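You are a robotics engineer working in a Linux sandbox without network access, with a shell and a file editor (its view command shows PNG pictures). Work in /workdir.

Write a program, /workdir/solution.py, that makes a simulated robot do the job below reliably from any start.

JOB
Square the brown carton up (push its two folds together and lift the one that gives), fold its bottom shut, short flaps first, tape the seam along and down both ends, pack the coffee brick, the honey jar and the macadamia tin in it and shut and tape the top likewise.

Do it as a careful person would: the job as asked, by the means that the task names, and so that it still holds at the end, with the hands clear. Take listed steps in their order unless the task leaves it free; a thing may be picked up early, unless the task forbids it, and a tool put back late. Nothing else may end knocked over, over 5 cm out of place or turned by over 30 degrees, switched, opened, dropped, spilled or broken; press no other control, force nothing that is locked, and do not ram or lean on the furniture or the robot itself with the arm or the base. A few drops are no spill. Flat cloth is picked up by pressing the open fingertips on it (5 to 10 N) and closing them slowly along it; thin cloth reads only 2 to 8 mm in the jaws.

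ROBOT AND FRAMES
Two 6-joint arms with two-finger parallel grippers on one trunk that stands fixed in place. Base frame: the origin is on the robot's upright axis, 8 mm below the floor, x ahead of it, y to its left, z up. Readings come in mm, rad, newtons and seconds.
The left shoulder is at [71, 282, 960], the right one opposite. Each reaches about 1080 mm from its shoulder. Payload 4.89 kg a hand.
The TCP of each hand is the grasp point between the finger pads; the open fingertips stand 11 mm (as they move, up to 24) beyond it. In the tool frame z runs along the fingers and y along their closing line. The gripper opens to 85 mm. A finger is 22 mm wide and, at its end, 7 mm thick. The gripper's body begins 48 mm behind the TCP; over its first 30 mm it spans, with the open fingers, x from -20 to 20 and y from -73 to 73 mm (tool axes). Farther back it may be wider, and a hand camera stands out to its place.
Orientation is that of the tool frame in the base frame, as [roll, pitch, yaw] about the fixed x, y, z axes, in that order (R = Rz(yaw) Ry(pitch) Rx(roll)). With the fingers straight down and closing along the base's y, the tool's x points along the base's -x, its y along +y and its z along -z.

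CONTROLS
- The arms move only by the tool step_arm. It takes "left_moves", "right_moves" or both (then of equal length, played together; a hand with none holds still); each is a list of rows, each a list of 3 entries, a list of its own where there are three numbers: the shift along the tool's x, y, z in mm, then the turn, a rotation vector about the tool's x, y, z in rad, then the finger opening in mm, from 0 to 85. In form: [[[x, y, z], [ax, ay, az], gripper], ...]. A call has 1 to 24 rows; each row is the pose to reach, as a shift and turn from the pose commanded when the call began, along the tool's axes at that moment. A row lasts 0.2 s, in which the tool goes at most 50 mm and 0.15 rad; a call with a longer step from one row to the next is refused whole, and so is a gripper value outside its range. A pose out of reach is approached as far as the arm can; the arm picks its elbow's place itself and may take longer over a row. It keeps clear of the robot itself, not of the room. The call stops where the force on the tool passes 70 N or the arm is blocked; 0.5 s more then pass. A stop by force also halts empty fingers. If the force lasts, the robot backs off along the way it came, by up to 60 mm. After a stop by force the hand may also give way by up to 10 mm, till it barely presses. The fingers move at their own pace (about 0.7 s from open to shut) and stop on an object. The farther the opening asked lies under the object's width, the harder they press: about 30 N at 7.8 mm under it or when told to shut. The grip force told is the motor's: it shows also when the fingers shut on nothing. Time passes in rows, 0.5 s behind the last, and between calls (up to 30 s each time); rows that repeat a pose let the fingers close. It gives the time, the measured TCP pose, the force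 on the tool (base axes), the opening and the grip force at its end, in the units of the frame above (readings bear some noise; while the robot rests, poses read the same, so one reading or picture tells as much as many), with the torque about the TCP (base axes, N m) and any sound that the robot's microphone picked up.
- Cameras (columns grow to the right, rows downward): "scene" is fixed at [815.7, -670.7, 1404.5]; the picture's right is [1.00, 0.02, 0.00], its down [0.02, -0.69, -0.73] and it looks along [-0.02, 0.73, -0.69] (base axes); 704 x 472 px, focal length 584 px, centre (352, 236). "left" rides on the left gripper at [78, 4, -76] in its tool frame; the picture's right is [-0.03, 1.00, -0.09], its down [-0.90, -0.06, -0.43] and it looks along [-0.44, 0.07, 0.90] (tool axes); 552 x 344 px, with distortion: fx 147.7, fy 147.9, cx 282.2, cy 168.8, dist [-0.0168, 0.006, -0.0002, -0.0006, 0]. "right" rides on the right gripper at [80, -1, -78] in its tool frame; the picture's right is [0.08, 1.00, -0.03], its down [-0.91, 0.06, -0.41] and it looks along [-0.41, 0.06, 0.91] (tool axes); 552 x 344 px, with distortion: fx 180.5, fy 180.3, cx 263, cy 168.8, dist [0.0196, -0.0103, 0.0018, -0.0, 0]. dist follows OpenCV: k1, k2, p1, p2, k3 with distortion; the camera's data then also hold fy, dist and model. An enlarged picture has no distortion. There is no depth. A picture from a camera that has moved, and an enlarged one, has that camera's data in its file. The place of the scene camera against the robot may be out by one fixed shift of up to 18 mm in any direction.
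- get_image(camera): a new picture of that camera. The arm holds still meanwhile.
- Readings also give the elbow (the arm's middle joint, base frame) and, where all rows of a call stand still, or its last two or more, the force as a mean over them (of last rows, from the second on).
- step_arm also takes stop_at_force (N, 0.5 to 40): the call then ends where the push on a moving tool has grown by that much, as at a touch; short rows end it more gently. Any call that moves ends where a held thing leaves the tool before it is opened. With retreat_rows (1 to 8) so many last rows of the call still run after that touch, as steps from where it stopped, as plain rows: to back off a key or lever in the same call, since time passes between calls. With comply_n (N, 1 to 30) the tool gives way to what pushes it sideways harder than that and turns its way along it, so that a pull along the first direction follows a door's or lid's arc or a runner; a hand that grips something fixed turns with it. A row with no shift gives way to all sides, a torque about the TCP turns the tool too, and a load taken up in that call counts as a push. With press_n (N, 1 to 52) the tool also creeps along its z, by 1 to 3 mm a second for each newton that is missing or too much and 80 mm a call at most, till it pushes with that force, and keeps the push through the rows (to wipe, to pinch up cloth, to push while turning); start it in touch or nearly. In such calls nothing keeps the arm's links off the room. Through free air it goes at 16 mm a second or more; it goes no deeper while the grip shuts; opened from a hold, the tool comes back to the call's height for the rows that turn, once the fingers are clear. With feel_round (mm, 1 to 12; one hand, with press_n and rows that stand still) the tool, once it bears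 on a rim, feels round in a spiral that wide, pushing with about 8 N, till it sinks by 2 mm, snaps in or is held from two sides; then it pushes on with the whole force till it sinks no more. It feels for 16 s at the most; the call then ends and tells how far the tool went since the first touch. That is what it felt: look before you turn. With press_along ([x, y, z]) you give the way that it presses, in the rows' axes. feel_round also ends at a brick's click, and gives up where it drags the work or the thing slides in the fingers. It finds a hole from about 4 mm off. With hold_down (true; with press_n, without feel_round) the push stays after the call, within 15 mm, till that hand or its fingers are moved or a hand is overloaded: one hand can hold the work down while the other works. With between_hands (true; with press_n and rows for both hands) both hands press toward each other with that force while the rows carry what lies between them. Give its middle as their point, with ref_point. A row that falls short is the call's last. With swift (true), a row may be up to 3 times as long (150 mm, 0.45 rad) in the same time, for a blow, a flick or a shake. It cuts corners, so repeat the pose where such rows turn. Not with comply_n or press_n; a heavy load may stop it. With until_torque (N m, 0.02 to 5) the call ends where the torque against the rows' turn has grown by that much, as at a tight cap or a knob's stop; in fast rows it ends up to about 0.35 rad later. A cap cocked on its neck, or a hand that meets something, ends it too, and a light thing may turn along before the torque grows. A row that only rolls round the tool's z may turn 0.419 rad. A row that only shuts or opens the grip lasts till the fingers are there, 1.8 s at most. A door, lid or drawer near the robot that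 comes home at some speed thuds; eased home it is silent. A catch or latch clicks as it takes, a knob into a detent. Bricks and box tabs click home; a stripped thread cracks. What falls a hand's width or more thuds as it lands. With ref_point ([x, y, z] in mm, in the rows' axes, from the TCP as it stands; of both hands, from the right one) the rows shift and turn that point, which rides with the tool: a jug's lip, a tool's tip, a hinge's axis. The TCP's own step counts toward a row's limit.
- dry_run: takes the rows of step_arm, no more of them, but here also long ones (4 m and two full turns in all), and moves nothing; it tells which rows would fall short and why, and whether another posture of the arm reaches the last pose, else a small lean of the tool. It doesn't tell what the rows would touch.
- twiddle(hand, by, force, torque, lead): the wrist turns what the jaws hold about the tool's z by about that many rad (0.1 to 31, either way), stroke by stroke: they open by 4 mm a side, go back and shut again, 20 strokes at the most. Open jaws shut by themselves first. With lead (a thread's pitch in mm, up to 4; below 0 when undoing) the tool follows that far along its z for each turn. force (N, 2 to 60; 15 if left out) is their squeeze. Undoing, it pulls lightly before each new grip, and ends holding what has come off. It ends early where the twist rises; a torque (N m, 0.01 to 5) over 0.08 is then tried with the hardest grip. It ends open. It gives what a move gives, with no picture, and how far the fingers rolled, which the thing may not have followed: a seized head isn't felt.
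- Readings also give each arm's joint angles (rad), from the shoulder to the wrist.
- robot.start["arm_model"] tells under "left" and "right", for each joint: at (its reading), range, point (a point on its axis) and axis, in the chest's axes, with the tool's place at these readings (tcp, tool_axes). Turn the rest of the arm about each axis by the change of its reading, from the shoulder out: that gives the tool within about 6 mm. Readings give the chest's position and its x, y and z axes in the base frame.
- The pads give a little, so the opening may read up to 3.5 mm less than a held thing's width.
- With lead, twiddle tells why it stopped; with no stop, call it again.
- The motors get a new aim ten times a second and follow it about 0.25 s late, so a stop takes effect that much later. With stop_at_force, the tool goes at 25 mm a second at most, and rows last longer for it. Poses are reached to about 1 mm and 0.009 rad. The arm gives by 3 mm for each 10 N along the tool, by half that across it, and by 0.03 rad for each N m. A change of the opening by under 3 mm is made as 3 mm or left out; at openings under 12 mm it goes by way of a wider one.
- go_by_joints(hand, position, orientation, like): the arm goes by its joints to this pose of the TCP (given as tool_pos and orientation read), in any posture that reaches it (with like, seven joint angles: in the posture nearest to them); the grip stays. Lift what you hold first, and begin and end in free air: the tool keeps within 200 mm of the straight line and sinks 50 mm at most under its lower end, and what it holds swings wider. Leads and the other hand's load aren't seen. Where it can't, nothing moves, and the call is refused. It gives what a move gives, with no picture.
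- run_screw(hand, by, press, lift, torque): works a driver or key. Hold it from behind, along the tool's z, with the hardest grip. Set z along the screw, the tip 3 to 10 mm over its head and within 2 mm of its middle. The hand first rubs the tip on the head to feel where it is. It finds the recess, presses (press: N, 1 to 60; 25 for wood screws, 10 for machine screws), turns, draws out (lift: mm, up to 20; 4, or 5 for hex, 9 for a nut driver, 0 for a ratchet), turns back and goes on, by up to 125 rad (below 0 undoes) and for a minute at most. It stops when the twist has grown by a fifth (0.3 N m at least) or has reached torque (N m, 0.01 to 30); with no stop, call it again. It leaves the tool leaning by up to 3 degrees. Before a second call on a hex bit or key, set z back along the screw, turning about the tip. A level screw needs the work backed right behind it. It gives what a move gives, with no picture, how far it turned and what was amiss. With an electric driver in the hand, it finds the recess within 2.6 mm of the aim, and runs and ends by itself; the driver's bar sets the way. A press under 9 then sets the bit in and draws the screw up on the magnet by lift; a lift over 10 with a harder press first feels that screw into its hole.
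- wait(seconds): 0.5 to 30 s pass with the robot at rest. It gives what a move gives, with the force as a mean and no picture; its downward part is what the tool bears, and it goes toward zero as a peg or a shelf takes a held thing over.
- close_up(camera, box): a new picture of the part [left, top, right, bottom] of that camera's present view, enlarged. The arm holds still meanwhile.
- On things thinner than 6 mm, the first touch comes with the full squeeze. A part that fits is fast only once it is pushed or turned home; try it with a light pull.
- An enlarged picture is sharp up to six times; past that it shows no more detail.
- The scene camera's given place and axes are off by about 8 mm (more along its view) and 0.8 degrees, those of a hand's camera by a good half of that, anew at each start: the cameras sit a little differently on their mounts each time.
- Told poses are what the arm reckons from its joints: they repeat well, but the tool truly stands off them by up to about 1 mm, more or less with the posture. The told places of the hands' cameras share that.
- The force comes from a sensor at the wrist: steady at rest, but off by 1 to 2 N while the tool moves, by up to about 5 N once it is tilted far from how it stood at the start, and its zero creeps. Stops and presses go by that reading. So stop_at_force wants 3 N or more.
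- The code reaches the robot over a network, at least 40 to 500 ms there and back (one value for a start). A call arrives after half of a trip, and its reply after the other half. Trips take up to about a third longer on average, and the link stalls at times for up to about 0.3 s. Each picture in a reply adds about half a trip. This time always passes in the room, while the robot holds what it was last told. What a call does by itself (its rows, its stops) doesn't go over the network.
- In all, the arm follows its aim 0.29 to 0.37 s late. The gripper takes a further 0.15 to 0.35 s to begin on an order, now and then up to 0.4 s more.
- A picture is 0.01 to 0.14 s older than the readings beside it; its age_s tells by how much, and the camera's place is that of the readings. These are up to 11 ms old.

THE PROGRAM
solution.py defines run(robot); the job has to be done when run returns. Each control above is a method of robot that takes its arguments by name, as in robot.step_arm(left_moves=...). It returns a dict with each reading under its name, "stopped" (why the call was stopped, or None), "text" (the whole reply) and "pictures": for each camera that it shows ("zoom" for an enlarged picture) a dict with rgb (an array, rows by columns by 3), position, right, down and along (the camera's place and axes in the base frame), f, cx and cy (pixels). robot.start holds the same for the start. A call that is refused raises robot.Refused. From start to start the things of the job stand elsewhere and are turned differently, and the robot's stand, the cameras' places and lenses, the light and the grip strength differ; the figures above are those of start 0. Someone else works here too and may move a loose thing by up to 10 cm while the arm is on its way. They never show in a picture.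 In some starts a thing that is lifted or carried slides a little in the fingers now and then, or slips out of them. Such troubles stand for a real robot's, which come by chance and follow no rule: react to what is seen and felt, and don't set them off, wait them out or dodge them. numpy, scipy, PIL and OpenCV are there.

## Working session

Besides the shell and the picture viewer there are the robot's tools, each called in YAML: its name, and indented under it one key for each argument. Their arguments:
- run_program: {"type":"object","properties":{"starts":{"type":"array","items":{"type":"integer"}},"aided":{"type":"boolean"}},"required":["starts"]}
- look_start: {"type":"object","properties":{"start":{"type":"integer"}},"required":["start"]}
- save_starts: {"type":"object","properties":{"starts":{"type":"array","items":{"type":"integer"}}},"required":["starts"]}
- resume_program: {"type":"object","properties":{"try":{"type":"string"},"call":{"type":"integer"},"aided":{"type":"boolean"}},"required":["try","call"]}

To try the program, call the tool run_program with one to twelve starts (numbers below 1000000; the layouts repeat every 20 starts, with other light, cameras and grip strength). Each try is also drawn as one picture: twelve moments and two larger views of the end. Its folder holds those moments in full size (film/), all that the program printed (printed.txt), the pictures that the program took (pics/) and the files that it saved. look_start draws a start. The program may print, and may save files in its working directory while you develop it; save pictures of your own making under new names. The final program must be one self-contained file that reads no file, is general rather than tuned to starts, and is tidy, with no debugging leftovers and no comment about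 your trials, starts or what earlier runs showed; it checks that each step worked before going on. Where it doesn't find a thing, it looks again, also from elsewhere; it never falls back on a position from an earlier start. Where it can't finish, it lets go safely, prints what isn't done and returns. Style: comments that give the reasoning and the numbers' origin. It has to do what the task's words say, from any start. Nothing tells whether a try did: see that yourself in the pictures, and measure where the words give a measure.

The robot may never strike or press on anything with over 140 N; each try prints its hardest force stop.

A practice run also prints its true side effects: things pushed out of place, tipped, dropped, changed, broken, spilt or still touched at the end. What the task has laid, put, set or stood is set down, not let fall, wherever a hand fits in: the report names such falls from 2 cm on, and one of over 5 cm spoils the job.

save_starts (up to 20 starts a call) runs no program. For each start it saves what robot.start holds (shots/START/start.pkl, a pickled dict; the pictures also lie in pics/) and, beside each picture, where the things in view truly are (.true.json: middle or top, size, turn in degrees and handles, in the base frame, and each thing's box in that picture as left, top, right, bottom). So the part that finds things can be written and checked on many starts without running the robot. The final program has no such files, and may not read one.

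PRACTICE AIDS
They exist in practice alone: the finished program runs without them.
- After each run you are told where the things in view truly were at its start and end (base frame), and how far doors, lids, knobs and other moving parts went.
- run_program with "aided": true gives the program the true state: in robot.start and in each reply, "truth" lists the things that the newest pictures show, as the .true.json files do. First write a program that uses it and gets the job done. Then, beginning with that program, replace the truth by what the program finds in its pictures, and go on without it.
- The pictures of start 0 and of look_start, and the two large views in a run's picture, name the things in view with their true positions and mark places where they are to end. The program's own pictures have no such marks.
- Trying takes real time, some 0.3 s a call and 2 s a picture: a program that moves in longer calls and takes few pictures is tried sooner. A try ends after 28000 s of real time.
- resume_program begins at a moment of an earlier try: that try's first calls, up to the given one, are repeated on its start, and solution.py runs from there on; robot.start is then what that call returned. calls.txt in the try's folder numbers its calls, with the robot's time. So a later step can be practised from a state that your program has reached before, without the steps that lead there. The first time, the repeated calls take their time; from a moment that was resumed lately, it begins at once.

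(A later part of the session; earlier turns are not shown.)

View /workdir/view/a.png

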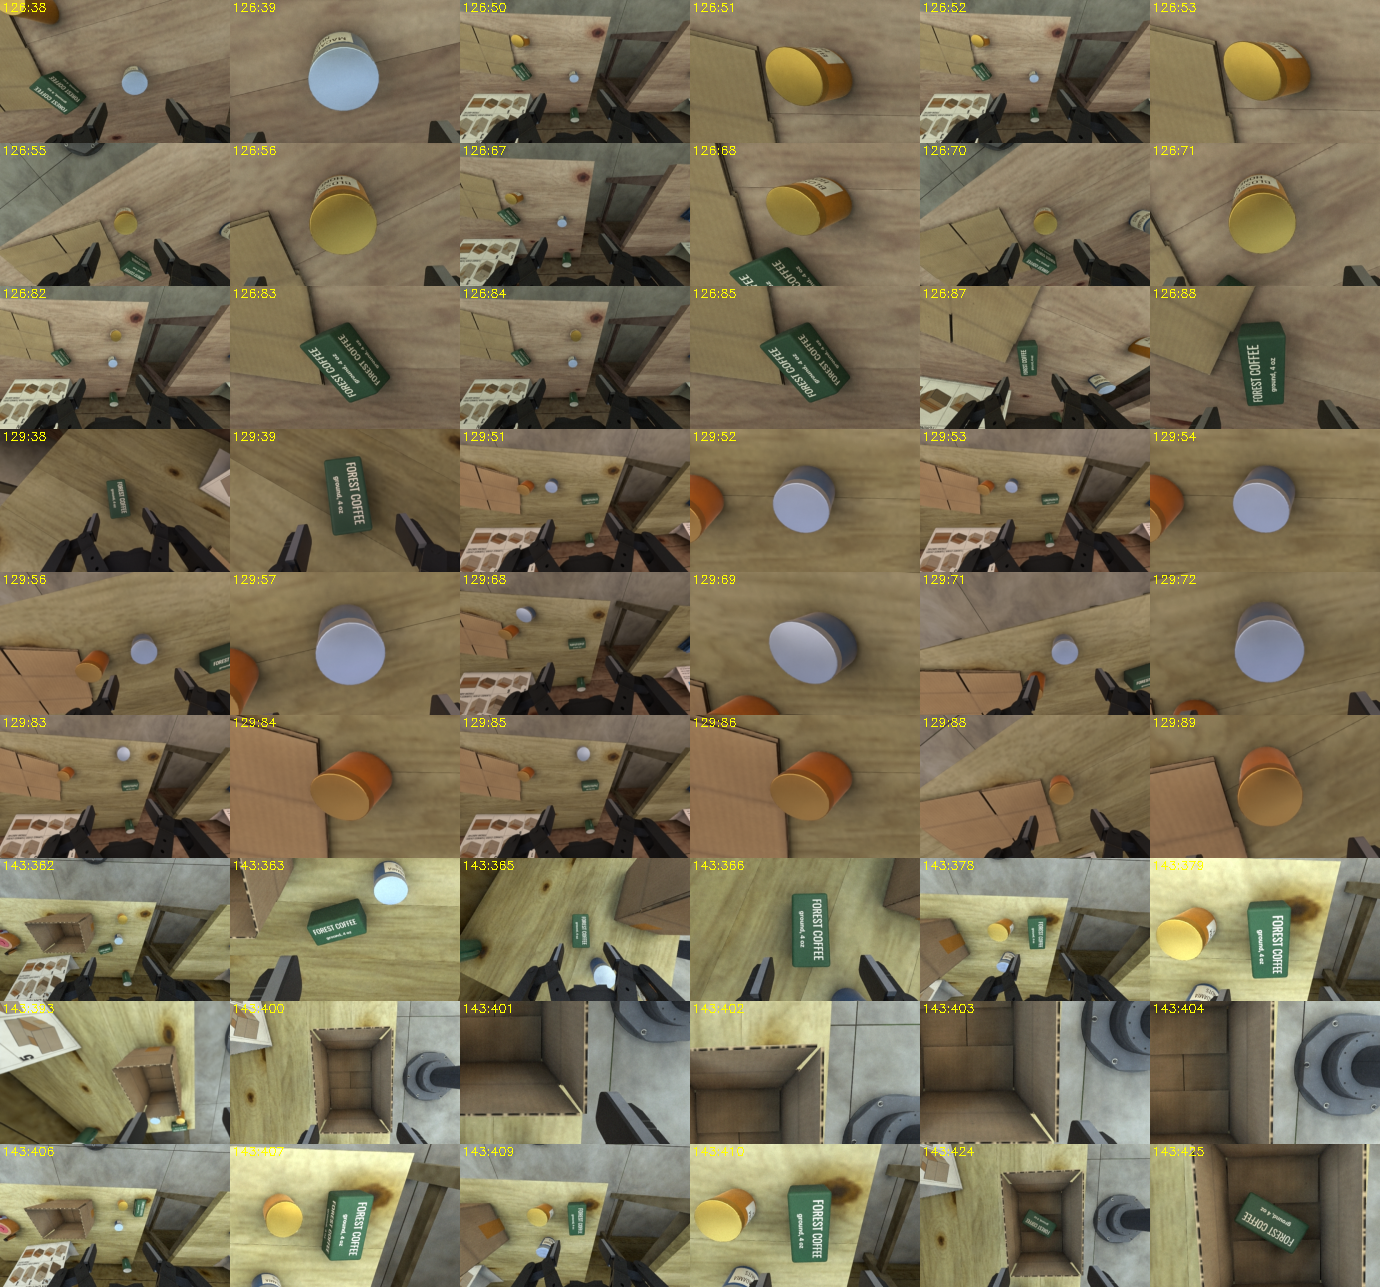

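```bash
cd /workdir && cmp solution.py old/final_078.py && cat > solution.py <<'E'
def run(robot):
    s = robot.start
    print(s['left_tool_pos'], s['left_grip_width'], s['left_gripper_force'], s.get('stopped'))
E
```

```text
(no output)
```

resume_program:
  try: "078_start126"
  call: 59

```text
start 126: the program ran to its end; ended at 90 s after 0 calls; force stops 0; side effects: none; picture: runs/079_start126/film.png
truly, at the start (base frame, mm): coffee brick middle [839.0, -97.0, 755.0], turned -164.0 degrees; brown carton inside top [691.0, -218.0, 809.0], turned -106.0 degrees; honey jar middle [672.0, -31.0, 763.0], turned -94.0 degrees; macadamia tin middle [862.0, 93.0, 759.0], turned -62.0 degrees; brown carton right bottom flap middle [602.0, -379.0, 735.0], turned to -0.0 degrees (shut 90.0, open 0.0); brown carton back bottom flap middle [606.0, -350.0, 741.0], turned to 0.0 degrees (shut 90.0, open 0.0); brown carton right wall middle [683.0, -404.0, 735.0], turned to 2.0 degrees (shut 90.0, open 0.0); brown carton back wall middle [692.0, -375.0, 741.0], turned to 178.0 degrees (shut 90.0, open 0.0); brown carton right top flap middle [765.0, -428.0, 735.0], turned to -0.0 degrees (shut 90.0, open 0.0); brown carton back top flap middle [777.0, -400.0, 741.0], turned to 0.0 degrees (shut 90.0, open 0.0); red tape gun middle [725.0, -637.0, 759.0], turned -4.0 degrees; brown carton front bottom flap middle [649.0, -206.0, 732.0], turned to 0.0 degrees (shut 90.0, open 0.0); brown carton left bottom flap middle [661.0, -178.0, 739.0], turned to 0.0 degrees (shut 90.0, open 0.0); brown carton left wall middle [743.0, -202.0, 739.0], turned to 2.0 degrees (shut 90.0, open 0.0); brown carton front top flap middle [819.0, -256.0, 732.0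], turned to 0.0 degrees (shut 90.0, open 0.0); brown carton left top flap middle [824.0, -226.0, 739.0], turned to 0.0 degrees (shut 90.0, open 0.0)
truly, at the end (base frame, mm): coffee brick middle [839.0, -97.0, 755.0], turned -164.0 degrees; brown carton inside top [691.0, -218.0, 809.0], turned -106.0 degrees; honey jar middle [729.0, -9.0, 763.0], turned -95.0 degrees; macadamia tin middle [889.0, 215.0, 759.0], turned -47.0 degrees; brown carton left bottom flap middle [661.0, -178.0, 739.0], turned to 0.0 degrees (shut 90.0, open 0.0); brown carton front bottom flap middle [649.0, -206.0, 732.0], turned to 0.0 degrees (shut 90.0, open 0.0); brown carton left wall middle [743.0, -202.0, 739.0], turned to 2.0 degrees (shut 90.0, open 0.0); brown carton left top flap middle [824.0, -226.0, 739.0], turned to 0.0 degrees (shut 90.0, open 0.0); brown carton front top flap middle [819.0, -256.0, 732.0], turned to 0.0 degrees (shut 90.0, open 0.0); brown carton back bottom flap middle [606.0, -349.0, 741.0], turned to 0.0 degrees (shut 90.0, open 0.0); brown carton back top flap middle [777.0, -400.0, 741.0], turned to 0.0 degrees (shut 90.0, open 0.0); brown carton right top flap middle [765.0, -428.0, 735.0], turned to -0.0 degrees (shut 90.0, open 0.0); brown carton back wall middle [692.0, -375.0, 741.0], turned to 178.0 degrees (shut 90.0, open 0.0); brown carton right wall middle [683.0, -404.0, 735.0], turned to 2.0 degrees (shut 90.0, open 0.0); brown carton right bottom flap middle [602.0, -379.0, 735.0], turned to -0.0 degrees (shut 90.0, open 0.0); red tape gun middle [725.0, -637.0, 759.0], turned -4.0 degrees
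truly, parts that move: brown carton right bottom flap turns from 90 (shut) to 0 (open) degrees: -0 at the start, -0 to -0 on the way, -0 at the end; brown carton back bottom flap turns from 90 (shut) to 0 (open) degrees: 0 at the start, 0 to 0 on the way, 0 at the end; brown carton right wall turns from 90 (shut) to 0 (open) degrees: 2 at the start, 2 to 2 on the way, 2 at the end; brown carton back wall turns from 90 (shut) to 0 (open) degrees: 178 at the start, 178 to 178 on the way, 178 at the end; brown carton right top flap turns from 90 (shut) to 0 (open) degrees: -0 at the start, -0 to -0 on the way, -0 at the end; brown carton back top flap turns from 90 (shut) to 0 (open) degrees: 0 at the start, 0 to 0 on the way, 0 at the end; brown carton front bottom flap turns from 90 (shut) to 0 (open) degrees: 0 at the start, 0 to 0 on the way, 0 at the end; brown carton left bottom flap turns from 90 (shut) to 0 (open) degrees: 0 at the start, 0 to 0 on the way, 0 at the end
[672.5, -32.3, 782.7] 42.4 0.0 None
```

resume_program:
  try: "078_start129"
  call: 60

```text
start 129: the program ran to its end; ended at 76 s after 0 calls; force stops 0; side effects: none; picture: runs/080_start129/film.png
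truly, at the start (base frame, mm): coffee brick middle [1003.0, 125.0, 756.0], turned -148.0 degrees; brown carton inside top [792.0, -203.0, 810.0], turned -114.0 degrees; honey jar middle [801.0, -45.0, 764.0], turned 7.0 degrees; macadamia tin middle [802.0, 78.0, 760.0], turned 44.0 degrees; brown carton back bottom flap middle [690.0, -321.0, 742.0], turned to 0.0 degrees (shut 90.0, open 0.0); brown carton right bottom flap middle [681.0, -351.0, 735.0], turned to -0.0 degrees (shut 90.0, open 0.0); brown carton back wall middle [771.0, -358.0, 742.0], turned to 178.0 degrees (shut 90.0, open 0.0); brown carton front bottom flap middle [752.0, -185.0, 733.0], turned to 0.0 degrees (shut 90.0, open 0.0); brown carton left bottom flap middle [768.0, -159.0, 739.0], turned to 0.0 degrees (shut 90.0, open 0.0); brown carton left wall middle [845.0, -194.0, 739.0], turned to 2.0 degrees (shut 90.0, open 0.0); brown carton back top flap middle [852.0, -394.0, 742.0], turned to 0.0 degrees (shut 90.0, open 0.0); brown carton right top flap middle [836.0, -420.0, 735.0], turned to -0.0 degrees (shut 90.0, open 0.0)
truly, at the end (base frame, mm): coffee brick middle [910.0, 272.0, 756.0], turned 90.0 degrees; brown carton inside top [792.0, -203.0, 810.0], turned -114.0 degrees; honey jar middle [801.0, -45.0, 764.0], turned 7.0 degrees; macadamia tin middle [727.0, 68.0, 760.0], turned 45.0 degrees; brown carton left bottom flap middle [768.0, -159.0, 739.0], turned to 0.0 degrees (shut 90.0, open 0.0); brown carton front bottom flap middle [752.0, -185.0, 733.0], turned to 0.0 degrees (shut 90.0, open 0.0); brown carton left wall middle [845.0, -194.0, 739.0], turned to 2.0 degrees (shut 90.0, open 0.0); brown carton left top flap middle [922.0, -229.0, 739.0], turned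 to 0.0 degrees (shut 90.0, open 0.0); brown carton back wall middle [771.0, -358.0, 742.0], turned to 178.0 degrees (shut 90.0, open 0.0); brown carton right top flap middle [836.0, -420.0, 735.0], turned to -0.0 degrees (shut 90.0, open 0.0); brown carton back top flap middle [852.0, -394.0, 742.0], turned to 0.0 degrees (shut 90.0, open 0.0); brown carton front top flap middle [914.0, -258.0, 733.0], turned to 0.0 degrees (shut 90.0, open 0.0); brown carton right bottom flap middle [681.0, -351.0, 735.0], turned to -0.0 degrees (shut 90.0, open 0.0); brown carton back bottom flap middle [690.0, -322.0, 742.0], turned to 0.0 degrees (shut 90.0, open 0.0); red tape gun middle [893.0, -651.0, 760.0], turned 17.0 degrees
truly, parts that move: brown carton back bottom flap turns from 90 (shut) to 0 (open) degrees: 0 at the start, 0 to 0 on the way, 0 at the end; brown carton right bottom flap turns from 90 (shut) to 0 (open) degrees: -0 at the start, -0 to -0 on the way, -0 at the end; brown carton back wall turns from 90 (shut) to 0 (open) degrees: 178 at the start, 178 to 178 on the way, 178 at the end; brown carton front bottom flap turns from 90 (shut) to 0 (open) degrees: 0 at the start, 0 to 0 on the way, 0 at the end; brown carton left bottom flap turns from 90 (shut) to 0 (open) degrees: 0 at the start, 0 to 0 on the way, 0 at the end; brown carton left wall turns from 90 (shut) to 0 (open) degrees: 2 at the start, 2 to 2 on the way, 2 at the end; brown carton back top flap turns from 90 (shut) to 0 (open) degrees: 0 at the start, 0 to 0 on the way, 0 at the end; brown carton right top flap turns from 90 (shut) to 0 (open) degrees: -0 at the start, -0 to -0 on the way, -0 at the end
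[804.7, 77.3, 776.0] 45.9 0.1 None
```

resume_program:
  try: "078_start143"
  call: 382

```text
start 143: the program ran to its end; ended at 812 s after 0 calls; force stops 0; side effects: order coffee is still touched; picture: runs/081_start143/film.png
truly, at the start (base frame, mm): brown carton middle [818.0, -220.0, 735.0], turned -81.0 degrees; coffee brick middle [1037.0, 107.0, 758.0], turned 65.0 degrees; brown carton inside top [774.0, -227.0, 812.0], turned -81.0 degrees; honey jar middle [850.0, 18.0, 766.0], turned 121.0 degrees; macadamia tin middle [850.0, 164.0, 762.0], turned -151.0 degrees; brown carton back bottom flap middle [755.0, -382.0, 744.0], turned to 0.0 degrees (shut 90.0, open 0.0); brown carton right bottom flap middle [763.0, -411.0, 738.0], turned to -0.0 degrees (shut 90.0, open 0.0); brown carton back wall middle [842.0, -368.0, 744.0], turned to 178.0 degrees (shut 90.0, open 0.0); brown carton front bottom flap middle [731.0, -234.0, 735.0], turned to 0.0 degrees (shut 90.0, open 0.0); brown carton right wall middle [847.0, -398.0, 738.0], turned to 2.0 degrees (shut 90.0, open 0.0); brown carton left bottom flap middle [730.0, -204.0, 742.0], turned to 0.0 degrees (shut 90.0, open 0.0); brown carton left wall middle [814.0, -190.0, 742.0], turned to 2.0 degrees (shut 90.0, open 0.0); brown carton back top flap middle [930.0, -354.0, 744.0], turned to 0.0 degrees (shut 90.0, open 0.0); red tape gun middle [834.0, -585.0, 762.0], turned 0.0 degrees; brown carton right top flap middle [931.0, -384.0, 738.0], turned to -0.0 degrees (shut 90.0, open 0.0); brown carton front top flap middle [906.0, -206.0, 735.0], turned to 0.0 degrees (shut 90.0, open 0.0)
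truly, at the end (base frame, mm): brown carton middle [868.0, -59.0, 786.0], turned -92.0 degrees; coffee brick middle [769.0, 335.0, 759.0], turned 0.0 degrees; brown carton inside top [791.0, -56.0, 741.0], turned -92.0 degrees; honey jar middle [749.0, 235.0, 766.0], turned 135.0 degrees; macadamia tin middle [890.0, 215.0, 762.0], turned -136.0 degrees; brown carton left wall middle [794.0, 52.0, 786.0], turned to 91.1 degrees (shut 90.0, open 0.0); brown carton left top flap middle [794.0, 51.0, 871.0], turned to 1.5 degrees (shut 90.0, open 0.0); brown carton right top flap middle [788.0, -161.0, 871.0], turned to 1.5 degrees (shut 90.0, open 0.0); brown carton left bottom flap middle [792.0, 14.0, 739.0], turned to 89.9 degrees (shut 90.0, open 0.0); brown carton back top flap middle [715.0, -51.0, 875.0], turned to 1.3 degrees (shut 90.0, open 0.0); brown carton right wall middle [787.0, -162.0, 786.0], turned to 91.1 degrees (shut 90.0, open 0.0); brown carton front top flap middle [867.0, -59.0, 875.0], turned to 0.7 degrees (shut 90.0, open 0.0); brown carton back bottom flap middle [752.0, -52.0, 735.0], turned to 90.2 degrees (shut 90.0, open 0.0); brown carton back wall middle [714.0, -51.0, 786.0], turned to 88.9 degrees (shut 90.0, open 0.0); brown carton front bottom flap middle [829.0, -58.0, 735.0], turned to 90.2 degrees (shut 90.0, open 0.0)
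truly, parts that move: brown carton back bottom flap turns from 90 (shut) to 0 (open) degrees: 0 at the start, -0.2 to 90.3 on the way, 90.2 at the end; brown carton right bottom flap turns from 90 (shut) to 0 (open) degrees: -0 at the start, -0 to 90.5 on the way, 89.9 at the end; brown carton back wall turns from 90 (shut) to 0 (open) degrees: 178 at the start, 45 to 178 on the way, 88.9 at the end; brown carton front bottom flap turns from 90 (shut) to 0 (open) degrees: 0 at the start, 0 to 90.3 on the way, 90.2 at the end; brown carton right wall turns from 90 (shut) to 0 (open) degrees: 2 at the start, 2 to 135 on the way, 91.1 at the end; brown carton left bottom flap turns from 90 (shut) to 0 (open) degrees: 0 at the start, 0 to 90.8 on the way, 89.9 at the end; brown carton left wall turns from 90 (shut) to 0 (open) degrees: 2 at the start, 2 to 135 on the way, 91.1 at the end; brown carton back top flap turns from 90 (shut) to 0 (open) degrees: 0 at the start, -0.1 to 1.3 on the way, 1.3 at the end
[784.5, 334.6, 769.6] 49.1 27.3 None
```

```bash
cd /workdir && cp old/final_078.py solution.py && cmp solution.py runs/078_start143/solution.py && echo restored && wc -l solution.py
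```

```text
restored
1677 solution.py
```

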